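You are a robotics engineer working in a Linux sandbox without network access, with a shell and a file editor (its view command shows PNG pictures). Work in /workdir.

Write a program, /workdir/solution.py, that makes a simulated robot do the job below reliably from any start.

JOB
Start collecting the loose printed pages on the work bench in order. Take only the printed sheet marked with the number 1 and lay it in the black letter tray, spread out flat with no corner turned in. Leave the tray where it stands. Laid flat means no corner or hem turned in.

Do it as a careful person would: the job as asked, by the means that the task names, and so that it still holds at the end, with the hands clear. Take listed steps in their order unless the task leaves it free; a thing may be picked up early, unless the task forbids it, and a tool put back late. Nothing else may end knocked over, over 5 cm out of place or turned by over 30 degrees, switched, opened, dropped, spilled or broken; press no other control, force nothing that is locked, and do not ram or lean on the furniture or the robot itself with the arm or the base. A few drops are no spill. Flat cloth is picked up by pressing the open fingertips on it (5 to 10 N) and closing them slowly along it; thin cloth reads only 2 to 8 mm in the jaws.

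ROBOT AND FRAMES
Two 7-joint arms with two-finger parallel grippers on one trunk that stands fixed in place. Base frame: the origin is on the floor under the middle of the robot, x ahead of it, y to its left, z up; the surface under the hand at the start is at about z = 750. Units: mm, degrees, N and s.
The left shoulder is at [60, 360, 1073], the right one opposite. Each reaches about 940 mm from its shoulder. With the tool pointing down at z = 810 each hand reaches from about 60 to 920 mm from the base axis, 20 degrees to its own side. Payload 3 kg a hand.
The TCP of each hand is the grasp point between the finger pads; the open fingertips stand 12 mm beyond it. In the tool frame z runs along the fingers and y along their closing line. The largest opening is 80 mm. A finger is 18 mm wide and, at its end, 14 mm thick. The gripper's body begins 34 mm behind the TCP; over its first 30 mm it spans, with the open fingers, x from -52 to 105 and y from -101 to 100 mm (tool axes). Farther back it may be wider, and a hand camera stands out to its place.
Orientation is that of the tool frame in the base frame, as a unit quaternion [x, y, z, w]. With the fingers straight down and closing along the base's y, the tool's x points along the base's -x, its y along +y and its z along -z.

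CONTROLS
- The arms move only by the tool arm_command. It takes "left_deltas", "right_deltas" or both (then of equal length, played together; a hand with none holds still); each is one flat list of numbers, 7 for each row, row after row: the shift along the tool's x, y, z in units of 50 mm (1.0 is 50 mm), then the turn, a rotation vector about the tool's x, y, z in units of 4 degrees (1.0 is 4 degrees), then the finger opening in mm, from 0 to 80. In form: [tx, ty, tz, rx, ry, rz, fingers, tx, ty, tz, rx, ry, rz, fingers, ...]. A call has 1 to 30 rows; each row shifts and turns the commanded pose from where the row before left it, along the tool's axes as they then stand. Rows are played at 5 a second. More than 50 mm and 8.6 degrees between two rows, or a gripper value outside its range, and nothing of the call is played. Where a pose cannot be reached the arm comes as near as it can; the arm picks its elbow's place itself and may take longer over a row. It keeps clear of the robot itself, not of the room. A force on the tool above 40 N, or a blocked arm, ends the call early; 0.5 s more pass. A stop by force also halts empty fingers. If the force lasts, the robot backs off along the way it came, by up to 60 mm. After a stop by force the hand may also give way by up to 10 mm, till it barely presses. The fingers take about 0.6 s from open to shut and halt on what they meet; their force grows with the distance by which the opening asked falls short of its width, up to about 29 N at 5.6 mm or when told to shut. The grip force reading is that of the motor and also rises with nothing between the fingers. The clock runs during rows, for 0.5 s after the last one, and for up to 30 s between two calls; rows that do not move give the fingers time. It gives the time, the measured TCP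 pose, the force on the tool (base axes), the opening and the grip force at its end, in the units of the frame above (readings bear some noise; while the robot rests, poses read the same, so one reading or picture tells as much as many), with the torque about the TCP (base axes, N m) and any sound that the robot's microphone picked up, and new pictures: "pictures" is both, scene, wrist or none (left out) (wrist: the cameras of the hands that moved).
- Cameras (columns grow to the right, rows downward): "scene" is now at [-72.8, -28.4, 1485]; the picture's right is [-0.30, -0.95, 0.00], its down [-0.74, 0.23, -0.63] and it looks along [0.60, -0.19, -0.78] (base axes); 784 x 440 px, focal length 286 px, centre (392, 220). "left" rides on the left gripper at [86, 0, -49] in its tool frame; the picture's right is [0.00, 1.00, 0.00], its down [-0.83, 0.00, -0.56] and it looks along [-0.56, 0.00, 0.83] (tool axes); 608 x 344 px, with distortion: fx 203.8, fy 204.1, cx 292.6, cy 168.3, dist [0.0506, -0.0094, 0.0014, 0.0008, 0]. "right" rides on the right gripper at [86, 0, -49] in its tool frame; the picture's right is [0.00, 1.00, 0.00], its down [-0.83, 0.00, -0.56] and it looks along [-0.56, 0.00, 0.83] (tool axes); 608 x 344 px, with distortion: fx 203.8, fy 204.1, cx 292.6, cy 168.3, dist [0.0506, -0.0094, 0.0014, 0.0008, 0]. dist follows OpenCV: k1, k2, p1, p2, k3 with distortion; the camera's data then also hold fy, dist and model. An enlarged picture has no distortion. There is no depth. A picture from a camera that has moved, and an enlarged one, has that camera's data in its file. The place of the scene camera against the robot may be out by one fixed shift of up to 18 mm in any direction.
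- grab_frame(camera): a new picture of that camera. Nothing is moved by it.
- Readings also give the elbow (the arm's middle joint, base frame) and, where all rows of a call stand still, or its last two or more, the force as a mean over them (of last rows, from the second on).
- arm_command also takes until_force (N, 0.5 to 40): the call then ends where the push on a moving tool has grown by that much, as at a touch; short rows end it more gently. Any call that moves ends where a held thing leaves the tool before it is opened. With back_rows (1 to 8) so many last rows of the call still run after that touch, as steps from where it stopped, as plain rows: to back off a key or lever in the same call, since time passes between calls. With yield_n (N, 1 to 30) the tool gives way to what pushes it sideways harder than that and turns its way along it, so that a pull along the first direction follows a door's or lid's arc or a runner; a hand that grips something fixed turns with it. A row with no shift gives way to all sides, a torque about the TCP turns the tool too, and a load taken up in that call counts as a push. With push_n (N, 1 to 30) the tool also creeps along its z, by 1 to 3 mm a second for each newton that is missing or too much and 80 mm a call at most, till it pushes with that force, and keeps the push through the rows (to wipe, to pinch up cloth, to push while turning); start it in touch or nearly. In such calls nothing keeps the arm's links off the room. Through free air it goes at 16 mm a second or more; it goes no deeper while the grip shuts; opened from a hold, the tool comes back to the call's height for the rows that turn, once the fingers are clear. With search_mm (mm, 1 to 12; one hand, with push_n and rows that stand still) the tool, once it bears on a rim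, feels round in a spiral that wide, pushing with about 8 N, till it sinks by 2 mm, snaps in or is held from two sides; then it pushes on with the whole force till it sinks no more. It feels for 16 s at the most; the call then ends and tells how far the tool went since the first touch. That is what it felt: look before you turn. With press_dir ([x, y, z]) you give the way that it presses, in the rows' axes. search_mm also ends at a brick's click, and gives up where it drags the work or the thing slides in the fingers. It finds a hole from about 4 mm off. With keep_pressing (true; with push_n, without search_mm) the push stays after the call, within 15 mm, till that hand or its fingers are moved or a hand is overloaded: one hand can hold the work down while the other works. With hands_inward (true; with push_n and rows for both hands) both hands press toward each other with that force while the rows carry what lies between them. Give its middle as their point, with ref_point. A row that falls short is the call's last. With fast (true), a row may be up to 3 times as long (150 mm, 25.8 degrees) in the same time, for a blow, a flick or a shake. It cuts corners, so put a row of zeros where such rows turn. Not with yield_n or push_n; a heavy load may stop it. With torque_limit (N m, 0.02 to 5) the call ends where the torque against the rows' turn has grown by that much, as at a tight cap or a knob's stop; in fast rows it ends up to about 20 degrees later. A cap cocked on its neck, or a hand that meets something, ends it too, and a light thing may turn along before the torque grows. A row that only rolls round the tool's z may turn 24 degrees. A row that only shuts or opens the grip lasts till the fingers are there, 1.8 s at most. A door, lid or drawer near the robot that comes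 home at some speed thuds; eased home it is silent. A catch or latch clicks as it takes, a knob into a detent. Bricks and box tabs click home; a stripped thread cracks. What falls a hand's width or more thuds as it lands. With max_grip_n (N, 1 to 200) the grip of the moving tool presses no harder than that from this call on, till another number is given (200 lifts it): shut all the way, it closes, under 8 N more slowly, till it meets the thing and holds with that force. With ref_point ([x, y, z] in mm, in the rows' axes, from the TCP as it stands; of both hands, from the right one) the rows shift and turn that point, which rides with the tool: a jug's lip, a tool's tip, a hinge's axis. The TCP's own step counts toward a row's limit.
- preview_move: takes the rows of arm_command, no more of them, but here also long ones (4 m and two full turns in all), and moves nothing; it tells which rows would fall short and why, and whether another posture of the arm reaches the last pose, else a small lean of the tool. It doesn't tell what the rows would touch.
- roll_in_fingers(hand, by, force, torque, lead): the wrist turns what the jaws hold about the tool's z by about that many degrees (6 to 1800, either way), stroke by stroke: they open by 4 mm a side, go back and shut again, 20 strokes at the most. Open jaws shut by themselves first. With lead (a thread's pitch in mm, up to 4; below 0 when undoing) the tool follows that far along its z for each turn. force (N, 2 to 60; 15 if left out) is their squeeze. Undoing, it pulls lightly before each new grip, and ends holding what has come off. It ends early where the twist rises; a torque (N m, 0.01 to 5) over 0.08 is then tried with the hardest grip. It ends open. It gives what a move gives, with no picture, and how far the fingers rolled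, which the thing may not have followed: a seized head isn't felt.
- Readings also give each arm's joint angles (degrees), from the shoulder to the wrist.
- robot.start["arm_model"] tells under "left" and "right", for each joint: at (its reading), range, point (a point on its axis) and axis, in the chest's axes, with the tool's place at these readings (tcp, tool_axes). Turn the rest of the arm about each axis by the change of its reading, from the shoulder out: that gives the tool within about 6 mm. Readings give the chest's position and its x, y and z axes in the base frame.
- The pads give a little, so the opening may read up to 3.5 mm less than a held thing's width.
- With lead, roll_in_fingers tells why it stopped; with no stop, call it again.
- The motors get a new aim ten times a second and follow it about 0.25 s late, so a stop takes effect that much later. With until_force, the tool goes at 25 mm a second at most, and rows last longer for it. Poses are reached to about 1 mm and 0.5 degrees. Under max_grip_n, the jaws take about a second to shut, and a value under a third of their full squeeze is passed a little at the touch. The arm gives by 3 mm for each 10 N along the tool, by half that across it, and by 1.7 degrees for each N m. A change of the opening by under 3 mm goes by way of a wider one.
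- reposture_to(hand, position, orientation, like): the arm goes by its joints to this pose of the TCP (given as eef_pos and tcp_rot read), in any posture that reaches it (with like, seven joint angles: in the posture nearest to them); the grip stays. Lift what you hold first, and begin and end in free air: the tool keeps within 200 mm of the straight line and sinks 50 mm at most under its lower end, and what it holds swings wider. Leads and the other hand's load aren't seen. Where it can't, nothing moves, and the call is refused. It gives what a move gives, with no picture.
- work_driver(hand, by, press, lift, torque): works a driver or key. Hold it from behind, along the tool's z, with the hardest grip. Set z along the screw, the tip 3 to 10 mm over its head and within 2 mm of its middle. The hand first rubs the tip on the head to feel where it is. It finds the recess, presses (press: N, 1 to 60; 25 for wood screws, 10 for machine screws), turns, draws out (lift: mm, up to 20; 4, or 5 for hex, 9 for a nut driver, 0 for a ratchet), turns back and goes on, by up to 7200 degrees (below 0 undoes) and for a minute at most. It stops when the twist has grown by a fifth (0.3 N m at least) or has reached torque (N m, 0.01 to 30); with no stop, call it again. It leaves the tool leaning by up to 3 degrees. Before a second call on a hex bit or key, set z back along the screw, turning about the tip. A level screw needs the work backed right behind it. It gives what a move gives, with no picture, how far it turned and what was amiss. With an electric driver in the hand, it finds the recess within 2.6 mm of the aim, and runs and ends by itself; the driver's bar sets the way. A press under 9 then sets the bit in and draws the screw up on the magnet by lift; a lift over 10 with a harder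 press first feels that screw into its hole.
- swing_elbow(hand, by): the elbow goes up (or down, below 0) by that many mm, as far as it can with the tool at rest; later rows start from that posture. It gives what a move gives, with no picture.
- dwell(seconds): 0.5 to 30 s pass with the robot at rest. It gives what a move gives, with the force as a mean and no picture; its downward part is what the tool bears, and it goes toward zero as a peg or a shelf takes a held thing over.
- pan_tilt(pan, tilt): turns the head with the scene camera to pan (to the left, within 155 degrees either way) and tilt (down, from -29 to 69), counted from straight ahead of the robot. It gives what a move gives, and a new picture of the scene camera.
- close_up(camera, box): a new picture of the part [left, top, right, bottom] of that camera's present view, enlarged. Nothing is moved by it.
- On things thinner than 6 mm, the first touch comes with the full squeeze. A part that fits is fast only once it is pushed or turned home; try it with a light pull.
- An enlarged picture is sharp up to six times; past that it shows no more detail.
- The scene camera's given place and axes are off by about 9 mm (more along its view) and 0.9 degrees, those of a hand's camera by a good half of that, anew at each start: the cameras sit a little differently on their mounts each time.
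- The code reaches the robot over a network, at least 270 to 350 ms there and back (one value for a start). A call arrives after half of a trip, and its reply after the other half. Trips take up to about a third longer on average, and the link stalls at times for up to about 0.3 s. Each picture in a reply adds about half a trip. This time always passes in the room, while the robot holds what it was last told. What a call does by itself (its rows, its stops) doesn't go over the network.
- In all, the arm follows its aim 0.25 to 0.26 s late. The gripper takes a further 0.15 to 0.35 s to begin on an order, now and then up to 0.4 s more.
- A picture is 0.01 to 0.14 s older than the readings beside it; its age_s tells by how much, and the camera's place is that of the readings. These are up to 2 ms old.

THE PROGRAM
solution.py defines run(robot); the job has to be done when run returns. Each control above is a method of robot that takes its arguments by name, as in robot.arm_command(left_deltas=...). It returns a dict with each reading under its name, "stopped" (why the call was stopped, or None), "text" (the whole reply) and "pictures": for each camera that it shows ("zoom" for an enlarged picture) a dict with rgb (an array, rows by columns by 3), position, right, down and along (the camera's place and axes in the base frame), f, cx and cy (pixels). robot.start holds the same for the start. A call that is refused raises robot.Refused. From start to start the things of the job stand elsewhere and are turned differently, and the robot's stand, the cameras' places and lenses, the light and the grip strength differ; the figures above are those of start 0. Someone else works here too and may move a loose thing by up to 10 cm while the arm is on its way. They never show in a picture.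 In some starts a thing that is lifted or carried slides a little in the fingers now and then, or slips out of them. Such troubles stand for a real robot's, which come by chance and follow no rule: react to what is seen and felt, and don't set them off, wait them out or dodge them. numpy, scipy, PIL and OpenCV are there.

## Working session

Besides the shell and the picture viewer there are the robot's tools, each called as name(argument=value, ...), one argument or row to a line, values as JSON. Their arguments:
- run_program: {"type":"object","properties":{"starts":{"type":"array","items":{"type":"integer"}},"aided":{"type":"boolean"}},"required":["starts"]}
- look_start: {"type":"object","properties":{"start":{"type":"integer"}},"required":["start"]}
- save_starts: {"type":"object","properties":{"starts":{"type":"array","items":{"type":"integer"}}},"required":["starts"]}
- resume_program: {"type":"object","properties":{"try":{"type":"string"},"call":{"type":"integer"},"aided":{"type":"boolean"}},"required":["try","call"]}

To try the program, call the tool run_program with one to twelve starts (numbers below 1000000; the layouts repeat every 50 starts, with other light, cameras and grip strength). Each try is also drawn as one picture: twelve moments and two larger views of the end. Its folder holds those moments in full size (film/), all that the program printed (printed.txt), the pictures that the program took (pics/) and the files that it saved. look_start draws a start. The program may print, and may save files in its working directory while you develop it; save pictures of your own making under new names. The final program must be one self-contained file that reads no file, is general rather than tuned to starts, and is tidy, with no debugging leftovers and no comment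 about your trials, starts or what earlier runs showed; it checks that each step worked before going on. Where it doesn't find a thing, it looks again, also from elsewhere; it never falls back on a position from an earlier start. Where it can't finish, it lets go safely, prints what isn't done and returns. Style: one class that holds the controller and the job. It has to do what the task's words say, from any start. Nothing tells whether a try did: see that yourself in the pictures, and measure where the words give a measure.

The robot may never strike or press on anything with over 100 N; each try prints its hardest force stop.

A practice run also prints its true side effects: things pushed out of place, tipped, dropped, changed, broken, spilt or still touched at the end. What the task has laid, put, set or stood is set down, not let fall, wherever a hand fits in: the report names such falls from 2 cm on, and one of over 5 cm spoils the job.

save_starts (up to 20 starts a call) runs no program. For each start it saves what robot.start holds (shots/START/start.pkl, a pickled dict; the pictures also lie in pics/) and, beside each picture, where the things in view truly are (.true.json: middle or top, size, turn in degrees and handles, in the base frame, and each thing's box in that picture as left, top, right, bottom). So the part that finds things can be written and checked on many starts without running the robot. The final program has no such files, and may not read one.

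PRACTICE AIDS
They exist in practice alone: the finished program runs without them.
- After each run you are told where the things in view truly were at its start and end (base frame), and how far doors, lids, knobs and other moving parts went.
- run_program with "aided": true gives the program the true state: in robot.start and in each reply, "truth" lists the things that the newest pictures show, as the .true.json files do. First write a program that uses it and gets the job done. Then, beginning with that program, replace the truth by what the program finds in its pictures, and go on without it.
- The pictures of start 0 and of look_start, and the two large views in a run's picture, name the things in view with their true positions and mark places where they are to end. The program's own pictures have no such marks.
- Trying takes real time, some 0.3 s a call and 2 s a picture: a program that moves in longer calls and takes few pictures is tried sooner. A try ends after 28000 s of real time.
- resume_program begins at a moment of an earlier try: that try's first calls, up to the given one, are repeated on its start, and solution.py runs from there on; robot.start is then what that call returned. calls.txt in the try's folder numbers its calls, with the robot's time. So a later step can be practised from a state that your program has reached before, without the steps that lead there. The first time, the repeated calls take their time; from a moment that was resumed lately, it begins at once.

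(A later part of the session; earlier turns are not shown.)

run_program(
  starts=[40,41,42,43,44,45,46,47,48,49],
)

```text
start 40: the program ran to its end; ended at 136 s after 58 calls; force stops 0; side effects: none; picture: runs/069_start40/film.png
truly, at the start (base frame, mm): printed sheet middle [794.0, 74.0, 751.0], its own corners [[644.0, 176.0, 751.0], [748.0, -102.0, 751.0], [944.0, -29.0, 751.0], [840.0, 250.0, 751.0]], 100% lying open; out tray top [441.0, -134.0, 754.0], turned 1.0 degrees; printed sheet middle [796.0, 159.0, 751.0], its own corners [[723.0, -8.0, 751.0], [977.0, 145.0, 750.0], [869.0, 325.0, 750.0], [615.0, 172.0, 750.0]], 100% lying open; printed sheet middle [830.0, 161.0, 750.0], its own corners [[729.0, 9.0, 750.0], [1006.0, 117.0, 750.0], [930.0, 312.0, 750.0], [653.0, 205.0, 750.0]], 100% lying open; printed sheet middle [838.0, 78.0, 751.0], its own corners [[676.0, -4.0, 750.0], [969.0, -48.0, 751.0], [1000.0, 160.0, 751.0], [707.0, 204.0, 751.0]], 100% lying open; letter tray middle [441.0, -134.0, 782.0], turned 1.0 degrees; air mail envelope middle [880.0, -327.0, 752.0], its own corners [[701.0, -201.0, 752.0], [696.0, -446.0, 752.0], [1009.0, -442.0, 763.0], [1014.0, -219.0, 764.0]], 100% lying open; printed sheet middle [828.0, -69.0, 751.0], its own corners [[756.0, -236.0, 756.0], [1009.0, -81.0, 750.0], [900.0, 98.0, 751.0], [647.0, -57.0, 750.0]], 100% lying open; printed sheet middle [864.0, -27.0, 750.0], its own corners [[689.0, -77.0, 750.0], [969.0, -176.0, 750.0], [1039.0, 22.0, 750.0], [759.0, 121.0, 750.0]], 100% lying open
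truly, at the end (base frame, mm): printed sheet middle [445.0, -131.0, 757.0], its own corners [[338.0, 15.0, 754.0], [341.0, -280.0, 754.0], [551.0, -277.0, 754.0], [548.0, 18.0, 754.0]], 100% lying open; out tray top [441.0, -134.0, 754.0], turned 1.0 degrees
truly, parts that move: stapler lever turns from 0 (shut) to -130 (open) degrees: -0 at the start, -0 to -0 on the way, -0 at the end; stapler magazine turns from 0 (shut) to 8 (open) degrees: -0 at the start, -0 to -0 on the way, -0 at the end
Sheet 1 lies flat in the letter tray.

start 41: the program ran to its end; ended at 154 s after 64 calls; force stops 0; side effects: none; picture: runs/069_start41/film.png
truly, at the start (base frame, mm): printed sheet middle [844.0, 74.0, 751.0], its own corners [[694.0, 176.0, 751.0], [798.0, -102.0, 751.0], [994.0, -29.0, 751.0], [890.0, 250.0, 751.0]], 100% lying open; out tray top [489.0, -10.0, 754.0], turned -4.0 degrees; letter tray middle [489.0, -10.0, 782.0], turned -4.0 degrees; printed sheet middle [846.0, 159.0, 751.0], its own corners [[773.0, -8.0, 751.0], [1027.0, 145.0, 750.0], [919.0, 325.0, 750.0], [665.0, 172.0, 750.0]], 100% lying open; printed sheet middle [878.0, -69.0, 751.0], its own corners [[806.0, -236.0, 756.0], [1059.0, -81.0, 750.0], [950.0, 98.0, 751.0], [697.0, -57.0, 750.0]], 100% lying open; printed sheet middle [880.0, 161.0, 750.0], its own corners [[779.0, 9.0, 750.0], [1056.0, 117.0, 750.0], [980.0, 312.0, 750.0], [703.0, 205.0, 750.0]], 100% lying open
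truly, at the end (base frame, mm): printed sheet middle [489.0, -11.0, 756.0], its own corners [[394.0, 144.0, 754.0], [373.0, -150.0, 754.0], [583.0, -166.0, 754.0], [604.0, 129.0, 754.0]], 100% lying open; out tray top [489.0, -10.0, 754.0], turned -4.0 degrees
truly, parts that move: stapler lever turns from 0 (shut) to -130 (open) degrees: -0 at the start, -0 to -0 on the way, -0 at the end; stapler magazine turns from 0 (shut) to 8 (open) degrees: -0 at the start, -0 to -0 on the way, -0 at the end
Sheet 1 lies flat in the letter tray.

start 42: the program ran to its end; ended at 131 s after 56 calls; force stops 0; side effects: none; picture: runs/069_start42/film.png
truly, at the start (base frame, mm): printed sheet middle [744.0, 24.0, 751.0], its own corners [[594.0, 126.0, 751.0], [698.0, -152.0, 751.0], [894.0, -78.0, 751.0], [790.0, 200.0, 751.0]], 100% lying open; out tray top [392.0, -289.0, 754.0], turned 174.0 degrees; letter tray middle [392.0, -289.0, 782.0], turned 174.0 degrees
truly, at the end (base frame, mm): printed sheet middle [391.0, -289.0, 756.0], its own corners [[303.0, -132.0, 754.0], [271.0, -422.0, 754.0], [479.0, -446.0, 754.0], [512.0, -155.0, 754.0]], 100% lying open; out tray top [392.0, -289.0, 754.0], turned 175.0 degrees; letter tray middle [392.0, -289.0, 782.0], turned 175.0 degrees
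truly, parts that move: stapler lever turns from 0 (shut) to -130 (open) degrees: -0 at the start, -0 to -0 on the way, -0 at the end; stapler magazine turns from 0 (shut) to 8 (open) degrees: -0 at the start, -0 to -0 on the way, -0 at the end
Sheet 1 lies flat in the letter tray.

start 43: the program ran to its end; ended at 134 s after 58 calls; force stops 0; side effects: none; picture: runs/069_start43/film.png
truly, at the start (base frame, mm): printed sheet middle [744.0, 24.0, 751.0], its own corners [[594.0, 126.0, 751.0], [698.0, -152.0, 751.0], [894.0, -78.0, 751.0], [790.0, 200.0, 751.0]], 100% lying open; out tray top [396.0, -41.0, 754.0], turned 5.0 degrees; printed sheet middle [746.0, 109.0, 751.0], its own corners [[673.0, -58.0, 751.0], [927.0, 95.0, 750.0], [819.0, 275.0, 750.0], [565.0, 122.0, 750.0]], 100% lying open; printed sheet middle [780.0, 111.0, 750.0], its own corners [[679.0, -41.0, 750.0], [956.0, 67.0, 750.0], [880.0, 262.0, 750.0], [603.0, 155.0, 750.0]], 100% lying open; letter tray middle [396.0, -41.0, 782.0], turned 5.0 degrees; printed sheet middle [788.0, 28.0, 751.0], its own corners [[626.0, -54.0, 750.0], [919.0, -98.0, 751.0], [950.0, 110.0, 751.0], [657.0, 154.0, 751.0]], 100% lying open; printed sheet middle [778.0, -119.0, 751.0], its own corners [[706.0, -286.0, 756.0], [959.0, -131.0, 750.0], [850.0, 48.0, 751.0], [596.0, -107.0, 750.0]], 100% lying open; air mail envelope middle [830.0, -377.0, 752.0], its own corners [[651.0, -251.0, 752.0], [646.0, -496.0, 752.0], [959.0, -492.0, 763.0], [964.0, -269.0, 764.0]], 100% lying open; printed sheet middle [814.0, -77.0, 750.0], its own corners [[639.0, -127.0, 750.0], [919.0, -226.0, 750.0], [989.0, -28.0, 750.0], [709.0, 71.0, 750.0]], 100% lying open
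truly, at the end (base frame, mm): printed sheet middle [396.0, -39.0, 756.0], its own corners [[280.0, 98.0, 754.0], [303.0, -193.0, 754.0], [512.0, -176.0, 754.0], [489.0, 115.0, 754.0]], 100% lying open; out tray top [396.0, -41.0, 754.0], turned 5.0 degrees
truly, parts that move: stapler lever turns from 0 (shut) to -130 (open) degrees: -0 at the start, -0 to -0 on the way, -0 at the end; stapler magazine turns from 0 (shut) to 8 (open) degrees: -0 at the start, -0 to -0 on the way, -0 at the end
Sheet 1 lies flat in the letter tray.

start 44: the program ran to its end; ended at 153 s after 67 calls; force stops 0; side effects: none; picture: runs/069_start44/film.png
truly, at the start (base frame, mm): printed sheet middle [794.0, -26.0, 751.0], its own corners [[644.0, 76.0, 751.0], [748.0, -202.0, 751.0], [944.0, -129.0, 751.0], [840.0, 150.0, 751.0]], 100% lying open; out tray top [432.0, -176.0, 754.0], turned -4.0 degrees; letter tray middle [432.0, -176.0, 782.0], turned -4.0 degrees; printed sheet middle [796.0, 59.0, 751.0], its own corners [[723.0, -108.0, 751.0], [977.0, 45.0, 750.0], [869.0, 225.0, 750.0], [615.0, 72.0, 750.0]], 100% lying open; printed sheet middle [830.0, 61.0, 750.0], its own corners [[729.0, -91.0, 750.0], [1006.0, 17.0, 750.0], [930.0, 212.0, 750.0], [653.0, 105.0, 750.0]], 100% lying open; printed sheet middle [838.0, -22.0, 751.0], its own corners [[676.0, -104.0, 750.0], [969.0, -148.0, 751.0], [1000.0, 60.0, 751.0], [707.0, 104.0, 751.0]], 100% lying open; printed sheet middle [864.0, -127.0, 750.0], its own corners [[689.0, -177.0, 750.0], [969.0, -276.0, 750.0], [1039.0, -78.0, 750.0], [759.0, 21.0, 750.0]], 100% lying open; printed sheet middle [828.0, -169.0, 751.0], its own corners [[756.0, -336.0, 756.0], [1009.0, -181.0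, 750.0], [900.0, -2.0, 751.0], [646.0, -157.0, 750.0]], 100% lying open
truly, at the end (base frame, mm): printed sheet middle [433.0, -175.0, 756.0], its own corners [[340.0, -21.0, 754.0], [316.0, -312.0, 754.0], [525.0, -329.0, 754.0], [549.0, -38.0, 754.0]], 100% lying open; out tray top [432.0, -176.0, 754.0], turned -4.0 degrees; letter tray middle [432.0, -176.0, 782.0], turned -4.0 degrees
truly, parts that move: stapler lever turns from 0 (shut) to -130 (open) degrees: -0 at the start, -0 to -0 on the way, -0 at the end; stapler magazine turns from 0 (shut) to 8 (open) degrees: -0 at the start, -0 to -0 on the way, -0 at the end
Sheet 1 lies flat in the letter tray.

start 45: the program ran to its end; ended at 120 s after 55 calls; force stops 0; side effects: none; picture: runs/069_start45/film.png
truly, at the start (base frame, mm): printed sheet middle [744.0, 24.0, 751.0], its own corners [[594.0, 126.0, 751.0], [698.0, -152.0, 751.0], [894.0, -78.0, 751.0], [790.0, 200.0, 751.0]], 100% lying open; out tray top [434.0, -54.0, 754.0], turned -179.0 degrees; printed sheet middle [746.0, 109.0, 751.0], its own corners [[673.0, -57.0, 751.0], [927.0, 95.0, 750.0], [819.0, 275.0, 750.0], [565.0, 123.0, 750.0]], 100% lying open; printed sheet middle [779.0, 111.0, 750.0], its own corners [[679.0, -41.0, 750.0], [956.0, 67.0, 750.0], [880.0, 263.0, 750.0], [603.0, 155.0, 750.0]], 100% lying open; printed sheet middle [788.0, 28.0, 751.0], its own corners [[626.0, -54.0, 750.0], [919.0, -98.0, 751.0], [950.0, 110.0, 751.0], [657.0, 154.0, 751.0]], 100% lying open; letter tray middle [434.0, -54.0, 782.0], turned -179.0 degrees; printed sheet middle [778.0, -119.0, 751.0], its own corners [[706.0, -286.0, 756.0], [959.0, -131.0, 750.0], [850.0, 48.0, 751.0],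 [597.0, -107.0, 750.0]], 100% lying open; printed sheet middle [814.0, -77.0, 750.0], its own corners [[639.0, -126.0, 750.0], [919.0, -226.0, 750.0], [989.0, -28.0, 750.0], [709.0, 72.0, 750.0]], 100% lying open; air mail envelope middle [830.0, -377.0, 752.0], its own corners [[651.0, -251.0, 752.0], [646.0, -495.0, 752.0], [959.0, -491.0, 763.0], [964.0, -269.0, 764.0]], 100% lying open
truly, at the end (base frame, mm): printed sheet middle [434.0, -53.0, 756.0], its own corners [[329.0, 93.0, 754.0], [329.0, -199.0, 754.0], [539.0, -199.0, 754.0], [539.0, 93.0, 754.0]], 100% lying open; out tray top [434.0, -54.0, 754.0], turned -179.0 degrees
truly, parts that move: stapler lever turns from 0 (shut) to -130 (open) degrees: -0 at the start, -0 to -0 on the way, -0 at the end; stapler magazine turns from 0 (shut) to 8 (open) degrees: -0 at the start, -0 to -0 on the way, -0 at the end
Sheet 1 lies flat in the letter tray.

start 46: the program ran to its end; ended at 131 s after 58 calls; force stops 0; side effects: none; picture: runs/069_start46/film.png
truly, at the start (base frame, mm): printed sheet middle [744.0, 24.0, 751.0], its own corners [[594.0, 126.0, 751.0], [698.0, -152.0, 751.0], [894.0, -78.0, 751.0], [790.0, 200.0, 751.0]], 100% lying open; out tray top [400.0, -53.0, 754.0], turned -14.0 degrees; printed sheet middle [746.0, 109.0, 751.0], its own corners [[673.0, -58.0, 751.0], [927.0, 95.0, 750.0], [819.0, 275.0, 750.0], [565.0, 122.0, 750.0]], 100% lying open; printed sheet middle [780.0, 111.0, 750.0], its own corners [[679.0, -41.0, 750.0], [956.0, 67.0, 750.0], [880.0, 262.0, 750.0], [603.0, 155.0, 750.0]], 100% lying open; printed sheet middle [788.0, 28.0, 751.0], its own corners [[626.0, -54.0, 750.0], [919.0, -98.0, 751.0], [950.0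, 110.0, 751.0], [657.0, 154.0, 751.0]], 100% lying open; air mail envelope middle [830.0, -377.0, 752.0], its own corners [[651.0, -251.0, 752.0], [646.0, -496.0, 752.0], [959.0, -492.0, 763.0], [964.0, -269.0, 764.0]], 100% lying open; printed sheet middle [778.0, -119.0, 751.0], its own corners [[706.0, -286.0, 756.0], [959.0, -131.0, 750.0], [850.0, 48.0, 751.0], [596.0, -107.0, 750.0]], 100% lying open; printed sheet middle [814.0, -77.0, 750.0], its own corners [[639.0, -127.0, 750.0], [919.0, -226.0, 750.0], [989.0, -28.0, 750.0], [709.0, 71.0, 750.0]], 100% lying open; letter tray middle [400.0, -53.0, 782.0], turned -14.0 degrees; envelope button middle [934.0, -380.0, 753.0], turned -91.0 degrees
truly, at the end (base frame, mm): printed sheet middle [402.0, -51.0, 756.0], its own corners [[335.0, 117.0, 754.0], [264.0, -167.0, 754.0], [468.0, -218.0, 754.0], [539.0, 66.0, 754.0]], 100% lying open; out tray top [400.0, -53.0, 754.0], turned -14.0 degrees
truly, parts that move: stapler lever turns from 0 (shut) to -130 (open) degrees: -0 at the start, -0 to -0 on the way, -0 at the end; stapler magazine turns from 0 (shut) to 8 (open) degrees: -0 at the start, -0 to -0 on the way, -0 at the end
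Sheet 1 lies flat in the letter tray.

start 47: the program ran to its end; ended at 154 s after 68 calls; force stops 0; side effects: none; picture: runs/069_start47/film.png
truly, at the start (base frame, mm): printed sheet middle [844.0, 74.0, 751.0], its own corners [[694.0, 176.0, 751.0], [798.0, -102.0, 751.0], [994.0, -28.0, 751.0], [890.0, 250.0, 751.0]], 100% lying open; out tray top [506.0, -1.0, 754.0], turned -178.0 degrees; letter tray middle [506.0, -1.0, 782.0], turned -178.0 degrees; printed sheet middle [878.0, -69.0, 751.0], its own corners [[806.0, -236.0, 756.0], [1059.0, -81.0, 750.0], [950.0, 98.0, 751.0], [697.0, -57.0, 750.0]], 100% lying open; air mail envelope middle [930.0, -327.0, 752.0], its own corners [[751.0, -201.0, 752.0], [746.0, -445.0, 752.0], [1059.0, -441.0, 763.0], [1064.0, -219.0, 764.0]], 100% lying open
truly, at the end (base frame, mm): printed sheet middle [504.0, -1.0, 758.0], its own corners [[393.0, 142.0, 754.0], [405.0, -153.0, 754.0], [615.0, -144.0, 754.0], [603.0, 151.0, 754.0]], 100% lying open; out tray top [506.0, -1.0, 754.0], turned -178.0 degrees
truly, parts that move: stapler lever turns from 0 (shut) to -130 (open) degrees: -0 at the start, -0 to -0 on the way, -0 at the end; stapler magazine turns from 0 (shut) to 8 (open) degrees: -0 at the start, -0 to -0 on the way, -0 at the end
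Sheet 1 lies flat in the letter tray.

start 48: the program ran to its end; ended at 134 s after 59 calls; force stops 0; side effects: none; picture: runs/069_start48/film.png
truly, at the start (base frame, mm): printed sheet middle [744.0, -26.0, 751.0], its own corners [[594.0, 76.0, 751.0], [698.0, -202.0, 751.0], [894.0, -128.0, 751.0], [790.0, 150.0, 751.0]], 100% lying open; out tray top [411.0, -187.0, 754.0], turned 176.0 degrees; printed sheet middle [746.0, 59.0, 751.0], its own corners [[673.0, -107.0, 751.0], [927.0, 45.0, 750.0], [819.0, 225.0, 750.0], [565.0, 73.0, 750.0]], 100% lying open; printed sheet middle [779.0, 61.0, 750.0], its own corners [[679.0, -91.0, 750.0], [956.0, 17.0, 750.0], [880.0, 213.0, 750.0], [603.0, 105.0, 750.0]], 100% lying open; printed sheet middle [788.0, -22.0, 751.0], its own corners [[626.0, -104.0, 750.0], [919.0, -148.0, 751.0], [950.0, 60.0, 751.0], [657.0, 104.0, 751.0]], 100% lying open; letter tray middle [411.0, -187.0, 782.0], turned 176.0 degrees; printed sheet middle [814.0, -127.0, 750.0], its own corners [[639.0, -176.0, 750.0], [919.0, -276.0, 750.0], [989.0, -78.0, 750.0], [709.0, 22.0, 750.0]], 100% lying open; printed sheet middle [778.0, -169.0, 751.0], its own corners [[706.0, -336.0, 756.0], [959.0, -181.0, 750.0], [850.0, -2.0, 751.0], [597.0, -157.0, 750.0]], 100% lying open; air mail envelope middle [830.0, -427.0, 752.0], its own corners [[651.0, -301.0, 752.0], [646.0, -545.0, 752.0], [959.0, -541.0, 763.0], [964.0, -319.0, 764.0]], 100% lying open
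truly, at the end (base frame, mm): printed sheet middle [413.0, -190.0, 756.0], its own corners [[320.0, -37.0, 754.0], [297.0, -328.0, 754.0], [507.0, -344.0, 754.0], [529.0, -53.0, 754.0]], 100% lying open; out tray top [411.0, -187.0, 754.0], turned 176.0 degrees; letter tray middle [411.0, -187.0, 782.0], turned 176.0 degrees
truly, parts that move: stapler lever turns from 0 (shut) to -130 (open) degrees: -0 at the start, -0 to -0 on the way, -0 at the end; stapler magazine turns from 0 (shut) to 8 (open) degrees: -0 at the start, -0 to -0 on the way, -0 at the end
Sheet 1 lies flat in the letter tray.

start 49: the program ran to its end; ended at 160 s after 68 calls; force stops 0; side effects: none; picture: runs/069_start49/film.png
truly, at the start (base frame, mm): printed sheet middle [794.0, 24.0, 751.0], its own corners [[644.0, 126.0, 751.0], [748.0, -152.0, 751.0], [944.0, -79.0, 751.0], [840.0, 200.0, 751.0]], 100% lying open; out tray top [446.0, -99.0, 754.0], turned -173.0 degrees; printed sheet middle [796.0, 109.0, 751.0], its own corners [[723.0, -58.0, 751.0], [977.0, 95.0, 750.0], [869.0, 275.0, 750.0], [615.0, 122.0, 750.0]], 100% lying open; letter tray middle [446.0, -99.0, 782.0], turned -173.0 degrees; printed sheet middle [830.0, 111.0, 750.0], its own corners [[729.0, -41.0, 750.0], [1006.0, 67.0, 750.0], [930.0, 262.0, 750.0], [653.0, 155.0, 750.0]], 100% lying open; printed sheet middle [838.0, 28.0, 751.0], its own corners [[676.0, -54.0, 750.0], [969.0, -98.0, 751.0], [1000.0, 110.0, 751.0], [707.0, 154.0, 751.0]], 100% lying open; printed sheet middle [828.0, -119.0, 751.0], its own corners [[756.0, -286.0, 756.0], [1009.0, -131.0, 750.0], [900.0, 48.0, 751.0], [646.0, -107.0, 750.0]], 100% lying open; printed sheet middle [864.0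, -77.0, 750.0], its own corners [[689.0, -127.0, 750.0], [969.0, -226.0, 750.0], [1039.0, -28.0, 750.0], [759.0, 71.0, 750.0]], 100% lying open
truly, at the end (base frame, mm): printed sheet middle [445.0, -99.0, 756.0], its own corners [[322.0, 32.0, 754.0], [359.0, -257.0, 754.0], [567.0, -230.0, 754.0], [530.0, 60.0, 754.0]], 100% lying open; out tray top [446.0, -99.0, 754.0], turned -173.0 degrees
truly, parts that move: stapler lever turns from 0 (shut) to -130 (open) degrees: -0 at the start, -0 to -0 on the way, -0 at the end; stapler magazine turns from 0 (shut) to 8 (open) degrees: -0 at the start, -0 to -0 on the way, -0 at the end
Sheet 1 lies flat in the letter tray.
```

```bash
cd /workdir/dev && rm -f m.png && python3 u.py 069; ls -la m.png; cat u.py | head -40
```

```text
-rw-r--r-- 1 agent agent 1159319 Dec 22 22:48 m.png
import sys,glob,re
from PIL import Image,ImageDraw
ds=sorted(glob.glob('/workdir/runs/'+sys.argv[1]+'*')); m=Image.new('RGB',(4*392,220*((len(ds)+3)//4)))
for i,d in enumerate(ds):
    im=Image.open(sorted(glob.glob(d+'/pics/*zoom.png'))[-1]).convert('RGB').resize((392,220),Image.LANCZOS); ImageDraw.Draw(im).text((4,4),d[18:],fill='yellow'); m.paste(im,(i%4*392,i//4*220))
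    o=[d[14:]]; sh=[]
    try: L=open(d+'/log.txt')
    except FileNotFoundError: continue
    for l in L:
        n=l.split()[0]
        if l.startswith('    '): z=float(l.split('[')[1].split(']')[0].split(',')[2]); w=re.search(r' w (\S+)',l)[1]
        elif n=='off_middle': o.append('off%.1f'%float(l.split()[1]))
        elif n=='print_shift': sh.append('%.1f'%float(l.split()[1])); zz=z; ww=w
        elif n=='find_page' and 'None' not in l: arch=float(re.search(r'arch=np.float64\((.*?)\)',l)[1])
        elif n=='find_laid_sheet':
            if sh: o.append('w%s rel%d[%s]'%(ww,zz,' '.join(sh))); sh=[]
            o.append('None' if 'None' in l else 'arch%.0f'%arch+('F' if re.search('flat=(np.)?True',l) else '')+('C' if re.search('centred=(np.)?True',l) else ''))
        elif 'None' in l or 'False' in l: o.append(n+'!')
    print(*o)
m.save('m.png')
```

View /workdir/dev/m.png

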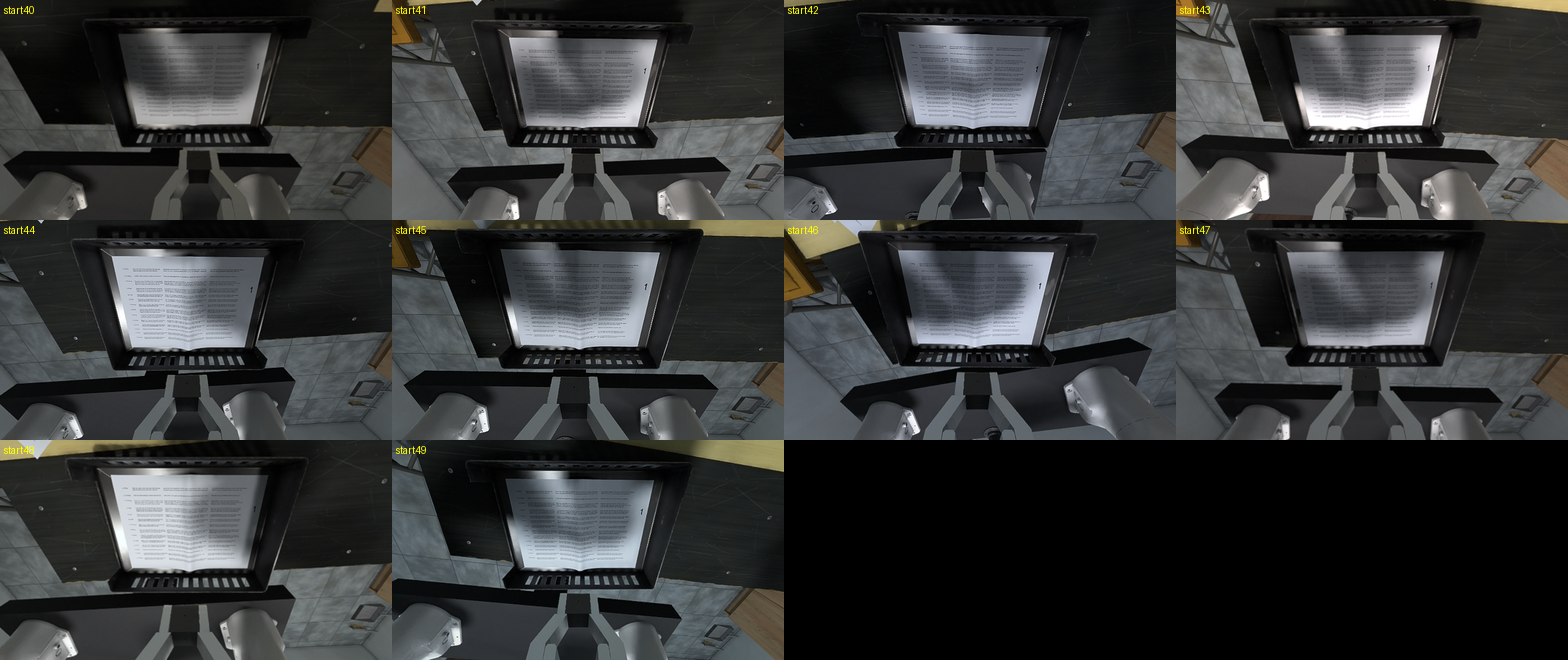

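View /workdir/runs/069_start47/film.png

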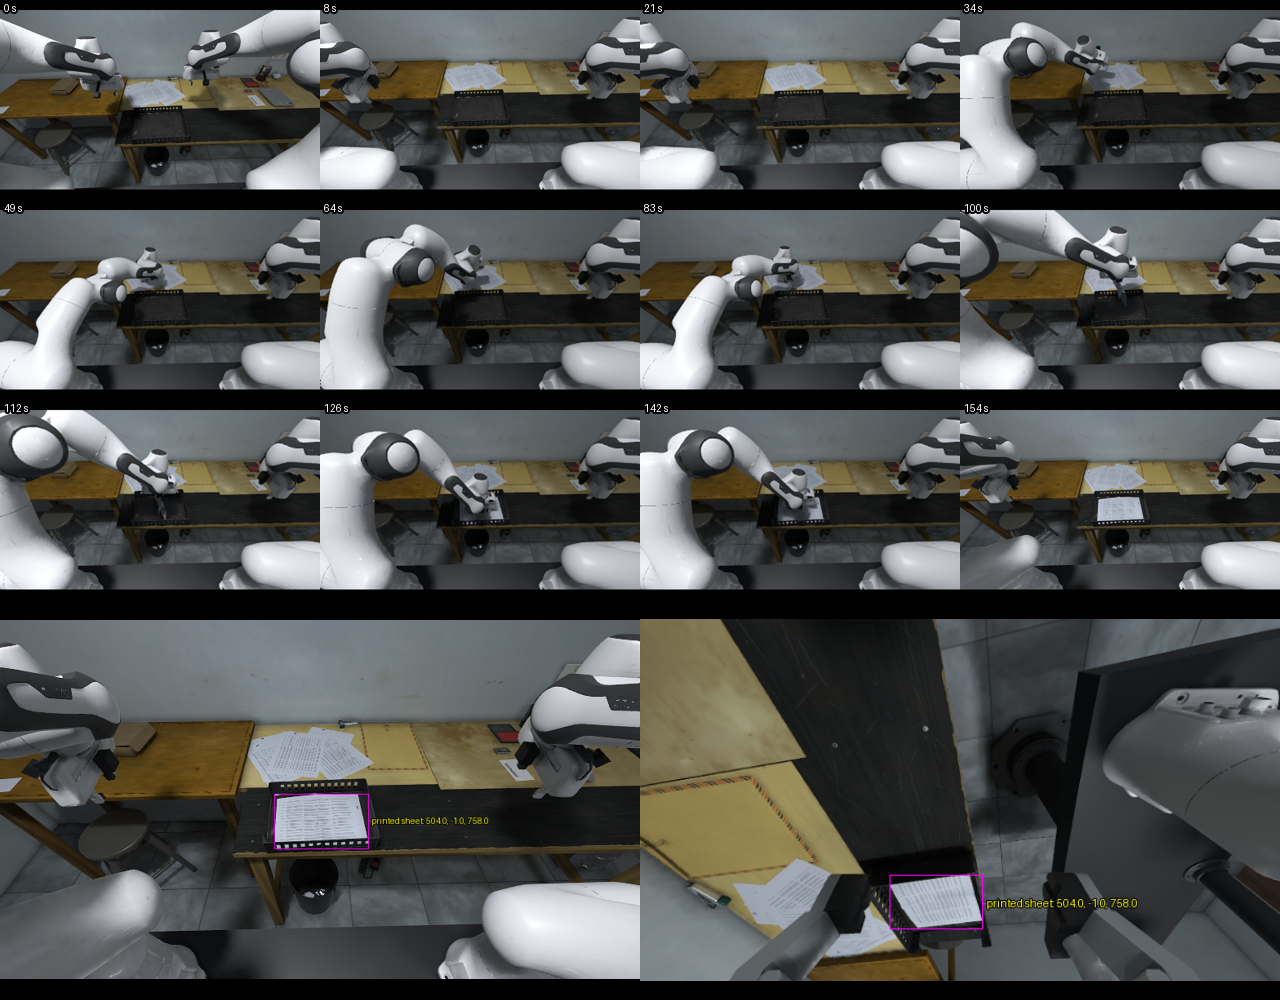

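run_program(
  starts=[71032,8341,90417,123456,654321,777003,31415,271828,999949,50505,424247,608810],
)

```text
start 71032: the program ran to its end; ended at 161 s after 67 calls; force stops 0; side effects: none; picture: runs/070_start71032/film.png
truly, at the start (base frame, mm): printed sheet middle [844.0, -26.0, 751.0], its own corners [[694.0, 76.0, 751.0], [798.0, -202.0, 751.0], [994.0, -129.0, 751.0], [890.0, 150.0, 751.0]], 100% lying open; out tray top [517.0, -216.0, 754.0], turned 1.0 degrees; letter tray middle [517.0, -216.0, 782.0], turned 1.0 degrees; printed sheet middle [846.0, 59.0, 751.0], its own corners [[773.0, -108.0, 751.0], [1027.0, 45.0, 750.0], [919.0, 225.0, 750.0], [665.0, 72.0, 750.0]], 100% lying open
truly, at the end (base frame, mm): printed sheet middle [515.0, -216.0, 757.0], its own corners [[408.0, -70.0, 754.0], [411.0, -365.0, 754.0], [621.0, -363.0, 754.0], [618.0, -67.0, 754.0]], 100% lying open; out tray top [517.0, -216.0, 754.0], turned 1.0 degrees; letter tray middle [517.0, -216.0, 782.0], turned 1.0 degrees
truly, parts that move: stapler lever turns from 0 (shut) to -130 (open) degrees: -0 at the start, -0 to -0 on the way, -0 at the end; stapler magazine turns from 0 (shut) to 8 (open) degrees: -0 at the start, -0 to -0 on the way, -0 at the end
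Sheet 1 lies flat in the letter tray.

start 8341: the program ran to its end; ended at 155 s after 66 calls; force stops 0; side effects: none; picture: runs/070_start8341/film.png
truly, at the start (base frame, mm): printed sheet middle [844.0, 74.0, 751.0], its own corners [[694.0, 176.0, 751.0], [798.0, -102.0, 751.0], [994.0, -29.0, 751.0], [890.0, 250.0, 751.0]], 100% lying open; out tray top [489.0, -10.0, 754.0], turned -4.0 degrees; letter tray middle [489.0, -10.0, 782.0], turned -4.0 degrees
truly, at the end (base frame, mm): printed sheet middle [488.0, -11.0, 756.0], its own corners [[394.0, 145.0, 754.0], [372.0, -150.0, 754.0], [581.0, -166.0, 754.0], [603.0, 129.0, 754.0]], 100% lying open; out tray top [489.0, -10.0, 754.0], turned -4.0 degrees
truly, parts that move: stapler lever turns from 0 (shut) to -130 (open) degrees: -0 at the start, -0 to -0 on the way, -0 at the end; stapler magazine turns from 0 (shut) to 8 (open) degrees: -0 at the start, -0 to -0 on the way, -0 at the end
Sheet 1 lies flat in the letter tray.

start 90417: the program ran to its end; ended at 131 s after 58 calls; force stops 0; side effects: none; picture: runs/070_start90417/film.png
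truly, at the start (base frame, mm): printed sheet middle [744.0, 24.0, 751.0], its own corners [[594.0, 126.0, 751.0], [698.0, -152.0, 751.0], [894.0, -78.0, 751.0], [790.0, 200.0, 751.0]], 100% lying open; out tray top [393.0, -82.0, 754.0], turned -178.0 degrees; printed sheet middle [746.0, 109.0, 751.0], its own corners [[673.0, -58.0, 751.0], [927.0, 95.0, 750.0], [819.0, 275.0, 750.0], [565.0, 122.0, 750.0]], 100% lying open; printed sheet middle [780.0, 111.0, 750.0], its own corners [[679.0, -41.0, 750.0], [956.0, 67.0, 750.0], [880.0, 262.0, 750.0], [603.0, 155.0, 750.0]], 100% lying open; printed sheet middle [788.0, 28.0, 751.0], its own corners [[626.0, -54.0, 750.0], [919.0, -98.0, 751.0], [950.0, 110.0, 751.0], [657.0, 154.0, 751.0]], 100% lying open; letter tray middle [393.0, -82.0, 782.0], turned -178.0 degrees; printed sheet middle [814.0, -77.0, 750.0], its own corners [[639.0, -127.0, 750.0], [919.0, -226.0, 750.0], [989.0, -28.0, 750.0], [709.0, 71.0, 750.0]], 100% lying open; printed sheet middle [778.0, -119.0, 751.0], its own corners [[706.0, -286.0, 756.0], [959.0, -131.0, 750.0], [850.0, 48.0, 751.0], [596.0, -107.0, 750.0]], 100% lying open
truly, at the end (base frame, mm): printed sheet middle [392.0, -85.0, 756.0], its own corners [[286.0, 62.0, 754.0], [288.0, -233.0, 754.0], [498.0, -232.0, 754.0], [496.0, 64.0, 754.0]], 100% lying open; out tray top [393.0, -82.0, 754.0], turned -178.0 degrees
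truly, parts that move: stapler lever turns from 0 (shut) to -130 (open) degrees: -0 at the start, -0 to -0 on the way, -0 at the end; stapler magazine turns from 0 (shut) to 8 (open) degrees: -0 at the start, -0 to -0 on the way, -0 at the end
Sheet 1 lies flat in the letter tray.

start 123456: the program ran to its end; ended at 151 s after 66 calls; force stops 0; side effects: none; picture: runs/070_start123456/film.png
truly, at the start (base frame, mm): printed sheet middle [844.0, 24.0, 751.0], its own corners [[694.0, 126.0, 751.0], [798.0, -152.0, 751.0], [994.0, -79.0, 751.0], [890.0, 200.0, 751.0]], 100% lying open; out tray top [473.0, 86.0, 754.0], turned 178.0 degrees; letter tray middle [473.0, 86.0, 782.0], turned 178.0 degrees; printed sheet middle [846.0, 109.0, 751.0], its own corners [[773.0, -58.0, 751.0], [1027.0, 95.0, 750.0], [919.0, 275.0, 750.0], [665.0, 122.0, 750.0]], 100% lying open; printed sheet middle [880.0, 111.0, 750.0], its own corners [[779.0, -41.0, 750.0], [1056.0, 67.0, 750.0], [980.0, 262.0, 750.0], [703.0, 155.0, 750.0]], 100% lying open
truly, at the end (base frame, mm): printed sheet middle [472.0, 86.0, 758.0], its own corners [[371.0, 236.0, 754.0], [363.0, -59.0, 754.0], [573.0, -65.0, 754.0], [581.0, 230.0, 754.0]], 100% lying open; out tray top [473.0, 86.0, 754.0], turned 178.0 degrees
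truly, parts that move: stapler lever turns from 0 (shut) to -130 (open) degrees: -0 at the start, -0 to -0 on the way, -0 at the end; stapler magazine turns from 0 (shut) to 8 (open) degrees: -0 at the start, -0 to -0 on the way, -0 at the end
Sheet 1 lies flat in the letter tray.

start 654321: the program ran to its end; ended at 131 s after 56 calls; force stops 0; side effects: none; picture: runs/070_start654321/film.png
truly, at the start (base frame, mm): printed sheet middle [744.0, 74.0, 751.0], its own corners [[594.0, 176.0, 751.0], [698.0, -102.0, 751.0], [894.0, -28.0, 751.0], [790.0, 250.0, 751.0]], 100% lying open; out tray top [419.0, 73.0, 754.0], turned -176.0 degrees; printed sheet middle [778.0, -69.0, 751.0], its own corners [[706.0, -236.0, 756.0], [959.0, -81.0, 750.0], [850.0, 98.0, 751.0], [597.0, -57.0, 750.0]], 100% lying open; printed sheet middle [814.0, -27.0, 750.0], its own corners [[639.0, -77.0, 750.0], [919.0, -176.0, 750.0], [989.0, 22.0, 750.0], [709.0, 121.0, 750.0]], 100% lying open; letter tray middle [419.0, 73.0, 782.0], turned -176.0 degrees; printed sheet middle [746.0, 159.0, 751.0], its own corners [[673.0, -8.0, 751.0], [927.0, 145.0, 750.0], [819.0, 325.0, 750.0], [565.0, 172.0, 750.0]], 100% lying open; printed sheet middle [788.0, 78.0, 751.0], its own corners [[626.0, -4.0, 750.0], [919.0, -48.0, 751.0], [950.0, 160.0, 751.0], [657.0, 204.0, 751.0]], 100% lying open; air mail envelope middle [830.0, -327.0, 752.0], its own corners [[651.0, -201.0, 752.0], [646.0, -446.0, 752.0], [959.0, -442.0, 763.0], [964.0, -219.0, 764.0]], 100% lying open; printed sheet middle [780.0, 161.0, 750.0], its own corners [[679.0, 9.0, 750.0], [956.0, 117.0, 750.0], [880.0, 312.0, 750.0], [603.0, 205.0, 750.0]], 100% lying open
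truly, at the end (base frame, mm): printed sheet middle [420.0, 74.0, 756.0], its own corners [[305.0, 215.0, 754.0], [324.0, -80.0, 754.0], [534.0, -67.0, 754.0], [515.0, 228.0, 754.0]], 100% lying open; out tray top [419.0, 73.0, 754.0], turned -176.0 degrees
truly, parts that move: stapler lever turns from 0 (shut) to -130 (open) degrees: -0 at the start, -0 to -0 on the way, -0 at the end; stapler magazine turns from 0 (shut) to 8 (open) degrees: -0 at the start, -0 to -0 on the way, -0 at the end
Sheet 1 lies flat in the letter tray.

start 777003: the program ran to its end; ended at 153 s after 66 calls; force stops 0; side effects: none; picture: runs/070_start777003/film.png
truly, at the start (base frame, mm): printed sheet middle [844.0, 24.0, 751.0], its own corners [[694.0, 126.0, 751.0], [798.0, -152.0, 751.0], [994.0, -79.0, 751.0], [890.0, 200.0, 751.0]], 100% lying open; out tray top [487.0, -6.0, 754.0], turned -172.0 degrees; letter tray middle [487.0, -6.0, 782.0], turned -172.0 degrees; printed sheet middle [878.0, -119.0, 751.0], its own corners [[806.0, -286.0, 756.0], [1059.0, -131.0, 750.0], [950.0, 48.0, 751.0], [696.0, -107.0, 750.0]], 100% lying open; printed sheet middle [846.0, 109.0, 751.0], its own corners [[773.0, -58.0, 751.0], [1027.0, 95.0, 750.0], [919.0, 275.0, 750.0], [665.0, 122.0, 750.0]], 100% lying open
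truly, at the end (base frame, mm): printed sheet middle [487.0, -5.0, 758.0], its own corners [[360.0, 124.0, 754.0], [407.0, -168.0, 754.0], [614.0, -134.0, 754.0], [567.0, 157.0, 754.0]], 100% lying open; out tray top [487.0, -6.0, 754.0], turned -172.0 degrees
truly, parts that move: stapler lever turns from 0 (shut) to -130 (open) degrees: -0 at the start, -0 to -0 on the way, -0 at the end; stapler magazine turns from 0 (shut) to 8 (open) degrees: -0 at the start, -0 to -0 on the way, -0 at the end
Sheet 1 lies flat in the letter tray.

start 31415: the program ran to its end; ended at 147 s after 66 calls; force stops 0; side effects: none; picture: runs/070_start31415/film.png
truly, at the start (base frame, mm): printed sheet middle [794.0, 24.0, 751.0], its own corners [[644.0, 126.0, 751.0], [748.0, -152.0, 751.0], [944.0, -78.0, 751.0], [840.0, 200.0, 751.0]], 100% lying open; out tray top [455.0, -19.0, 754.0], turned -7.0 degrees; printed sheet middle [796.0, 109.0, 751.0], its own corners [[723.0, -57.0, 751.0], [977.0, 95.0, 750.0], [869.0, 275.0, 750.0], [615.0, 123.0, 750.0]], 100% lying open; letter tray middle [455.0, -19.0, 782.0], turned -7.0 degrees; printed sheet middle [829.0, 111.0, 750.0], its own corners [[729.0, -41.0, 750.0], [1006.0, 67.0, 750.0], [930.0, 263.0, 750.0], [653.0, 155.0, 750.0]], 100% lying open; printed sheet middle [838.0, 28.0, 751.0], its own corners [[676.0, -54.0, 750.0], [969.0, -98.0, 751.0], [1000.0, 110.0, 751.0], [707.0, 154.0, 751.0]], 100% lying open
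truly, at the end (base frame, mm): printed sheet middle [454.0, -18.0, 755.0], its own corners [[369.0, 142.0, 754.0], [331.0, -152.0, 755.0], [539.0, -178.0, 754.0], [577.0, 115.0, 754.0]], 100% lying open; out tray top [455.0, -19.0, 754.0], turned -7.0 degrees
truly, parts that move: stapler lever turns from 0 (shut) to -130 (open) degrees: -0 at the start, -0 to -0 on the way, -0 at the end; stapler magazine turns from 0 (shut) to 8 (open) degrees: -0 at the start, -0 to -0 on the way, -0 at the end
Sheet 1 lies flat in the letter tray.

start 271828: the program ran to its end; ended at 133 s after 58 calls; force stops 0; side effects: none; picture: runs/070_start271828/film.png
truly, at the start (base frame, mm): printed sheet middle [744.0, 24.0, 751.0], its own corners [[594.0, 126.0, 751.0], [698.0, -152.0, 751.0], [894.0, -78.0, 751.0], [790.0, 200.0, 751.0]], 100% lying open; out tray top [381.0, -152.0, 754.0], turned -5.0 degrees; letter tray middle [381.0, -152.0, 782.0], turned -5.0 degrees; printed sheet middle [746.0, 109.0, 751.0], its own corners [[673.0, -58.0, 751.0], [927.0, 95.0, 750.0], [819.0, 275.0, 750.0], [565.0, 122.0, 750.0]], 100% lying open; printed sheet middle [780.0, 111.0, 750.0], its own corners [[679.0, -41.0, 750.0], [956.0, 67.0, 750.0], [880.0, 262.0, 750.0], [603.0, 155.0, 750.0]], 100% lying open; printed sheet middle [788.0, 28.0, 751.0], its own corners [[626.0, -54.0, 750.0], [919.0, -98.0, 751.0], [950.0, 110.0, 751.0], [657.0, 154.0, 751.0]], 100% lying open; air mail envelope middle [830.0, -377.0, 752.0], its own corners [[651.0, -251.0, 752.0], [646.0, -496.0, 752.0], [959.0, -492.0, 763.0], [964.0, -269.0, 764.0]], 100% lying open
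truly, at the end (base frame, mm): printed sheet middle [381.0, -152.0, 756.0], its own corners [[289.0, 3.0, 754.0], [264.0, -288.0, 754.0], [473.0, -306.0, 754.0], [498.0, -15.0, 754.0]], 100% lying open; out tray top [381.0, -152.0, 754.0], turned -5.0 degrees; letter tray middle [381.0, -152.0, 782.0], turned -5.0 degrees
truly, parts that move: stapler lever turns from 0 (shut) to -130 (open) degrees: -0 at the start, -0 to -0 on the way, -0 at the end; stapler magazine turns from 0 (shut) to 8 (open) degrees: -0 at the start, -0 to -0 on the way, -0 at the end
Sheet 1 lies flat in the letter tray.

start 999949: the program ran to its end; ended at 157 s after 70 calls; force stops 0; side effects: none; picture: runs/070_start999949/film.png
truly, at the start (base frame, mm): printed sheet middle [794.0, 24.0, 751.0], its own corners [[644.0, 126.0, 751.0], [748.0, -152.0, 751.0], [944.0, -78.0, 751.0], [840.0, 200.0, 751.0]], 100% lying open; out tray top [446.0, -99.0, 754.0], turned -173.0 degrees; letter tray middle [446.0, -99.0, 782.0], turned -173.0 degrees; printed sheet middle [796.0, 109.0, 751.0], its own corners [[723.0, -57.0, 751.0], [977.0, 95.0, 750.0], [869.0, 275.0, 750.0], [615.0, 123.0, 750.0]], 100% lying open; printed sheet middle [829.0, 111.0, 750.0], its own corners [[729.0, -41.0, 750.0], [1006.0, 67.0, 750.0], [930.0, 263.0, 750.0], [653.0, 155.0, 750.0]], 100% lying open; printed sheet middle [838.0, 28.0, 751.0], its own corners [[676.0, -54.0, 750.0], [969.0, -98.0, 751.0], [1000.0, 110.0, 751.0], [707.0, 154.0, 751.0]], 100% lying open
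truly, at the end (base frame, mm): printed sheet middle [447.0, -96.0, 756.0], its own corners [[324.0, 37.0, 754.0], [361.0, -256.0, 755.0], [570.0, -230.0, 754.0], [532.0, 64.0, 754.0]], 100% lying open; out tray top [446.0, -99.0, 754.0], turned -173.0 degrees
truly, parts that move: stapler lever turns from 0 (shut) to -130 (open) degrees: -0 at the start, -0 to -0 on the way, -0 at the end; stapler magazine turns from 0 (shut) to 8 (open) degrees: -0 at the start, -0 to -0 on the way, -0 at the end
Sheet 1 lies flat in the letter tray.

start 50505: the program ran to its end; ended at 148 s after 62 calls; force stops 0; side effects: none; picture: runs/070_start50505/film.png
truly, at the start (base frame, mm): printed sheet middle [844.0, 74.0, 751.0], its own corners [[694.0, 176.0, 751.0], [798.0, -102.0, 751.0], [994.0, -28.0, 751.0], [890.0, 250.0, 751.0]], 100% lying open; out tray top [504.0, -170.0, 754.0], turned 179.0 degrees; letter tray middle [504.0, -170.0, 782.0], turned 179.0 degrees; printed sheet middle [846.0, 159.0, 751.0], its own corners [[773.0, -7.0, 751.0], [1027.0, 145.0, 750.0], [919.0, 325.0, 750.0], [665.0, 173.0, 750.0]], 100% lying open; printed sheet middle [879.0, 161.0, 750.0], its own corners [[779.0, 9.0, 750.0], [1056.0, 117.0, 750.0], [980.0, 313.0, 750.0], [703.0, 205.0, 750.0]], 100% lying open; printed sheet middle [888.0, 78.0, 751.0], its own corners [[726.0, -4.0, 750.0], [1019.0, -48.0, 751.0], [1050.0, 160.0, 751.0], [757.0, 204.0, 751.0]], 100% lying open
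truly, at the end (base frame, mm): printed sheet middle [504.0, -168.0, 756.0], its own corners [[401.0, -19.0, 754.0], [397.0, -314.0, 754.0], [607.0, -317.0, 754.0], [612.0, -22.0, 754.0]], 100% lying open; out tray top [504.0, -170.0, 754.0], turned 179.0 degrees; letter tray middle [504.0, -170.0, 782.0], turned 179.0 degrees
truly, parts that move: stapler lever turns from 0 (shut) to -130 (open) degrees: -0 at the start, -0 to -0 on the way, -0 at the end; stapler magazine turns from 0 (shut) to 8 (open) degrees: -0 at the start, -0 to -0 on the way, -0 at the end
Sheet 1 lies flat in the letter tray.

start 424247: the program ran to its end; ended at 155 s after 68 calls; force stops 0; side effects: none; picture: runs/070_start424247/film.png
truly, at the start (base frame, mm): printed sheet middle [844.0, 74.0, 751.0], its own corners [[694.0, 176.0, 751.0], [798.0, -102.0, 751.0], [994.0, -29.0, 751.0], [890.0, 250.0, 751.0]], 100% lying open; out tray top [506.0, -1.0, 754.0], turned -178.0 degrees; letter tray middle [506.0, -1.0, 782.0], turned -178.0 degrees; printed sheet middle [846.0, 159.0, 751.0], its own corners [[773.0, -8.0, 751.0], [1027.0, 145.0, 750.0], [919.0, 325.0, 750.0], [665.0, 172.0, 750.0]], 100% lying open
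truly, at the end (base frame, mm): printed sheet middle [504.0, -2.0, 756.0], its own corners [[394.0, 142.0, 754.0], [403.0, -153.0, 754.0], [613.0, -146.0, 754.0], [604.0, 149.0, 754.0]], 100% lying open; out tray top [506.0, -1.0, 754.0], turned -178.0 degrees
truly, parts that move: stapler lever turns from 0 (shut) to -130 (open) degrees: -0 at the start, -0 to -0 on the way, -0 at the end; stapler magazine turns from 0 (shut) to 8 (open) degrees: -0 at the start, -0 to -0 on the way, -0 at the end
Sheet 1 lies flat in the letter tray.

start 608810: the program ran to its end; ended at 137 s after 60 calls; force stops 0; side effects: none; picture: runs/070_start608810/film.png
truly, at the start (base frame, mm): printed sheet middle [744.0, 24.0, 751.0], its own corners [[594.0, 126.0, 751.0], [698.0, -152.0, 751.0], [894.0, -78.0, 751.0], [790.0, 200.0, 751.0]], 100% lying open; out tray top [397.0, -101.0, 754.0], turned 171.0 degrees; letter tray middle [397.0, -101.0, 782.0], turned 171.0 degrees; printed sheet middle [746.0, 109.0, 751.0], its own corners [[673.0, -58.0, 751.0], [927.0, 95.0, 750.0], [819.0, 275.0, 750.0], [565.0, 122.0, 750.0]], 100% lying open; printed sheet middle [780.0, 111.0, 750.0], its own corners [[679.0, -41.0, 750.0], [956.0, 67.0, 750.0], [880.0, 262.0, 750.0], [603.0, 155.0, 750.0]], 100% lying open
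truly, at the end (base frame, mm): printed sheet middle [396.0, -102.0, 756.0], its own corners [[314.0, 58.0, 754.0], [271.0, -231.0, 754.0], [478.0, -263.0, 754.0], [522.0, 26.0, 754.0]], 100% lying open; out tray top [397.0, -101.0, 754.0], turned 171.0 degrees
truly, parts that move: stapler lever turns from 0 (shut) to -130 (open) degrees: -0 at the start, -0 to -0 on the way, -0 at the end; stapler magazine turns from 0 (shut) to 8 (open) degrees: -0 at the start, -0 to -0 on the way, -0 at the end
Sheet 1 lies flat in the letter tray.
```

```bash
cd /workdir/dev && rm -f m.png && python3 u.py 070; cd /workdir; cmp dev/main.py solution.py && echo same; grep -c . solution.py; grep -nE "open\(|imwrite|truth|pickle|sleep" solution.py; cat runs/069*/printed.txt runs/070*/printed.txt | sort | uniq -c; python3 -m pyflakes solution.py 2>&1 | head
```

```text
same
674
     22 Sheet 1 lies flat in the letter tray.
python3.13: No module named pyflakes
```

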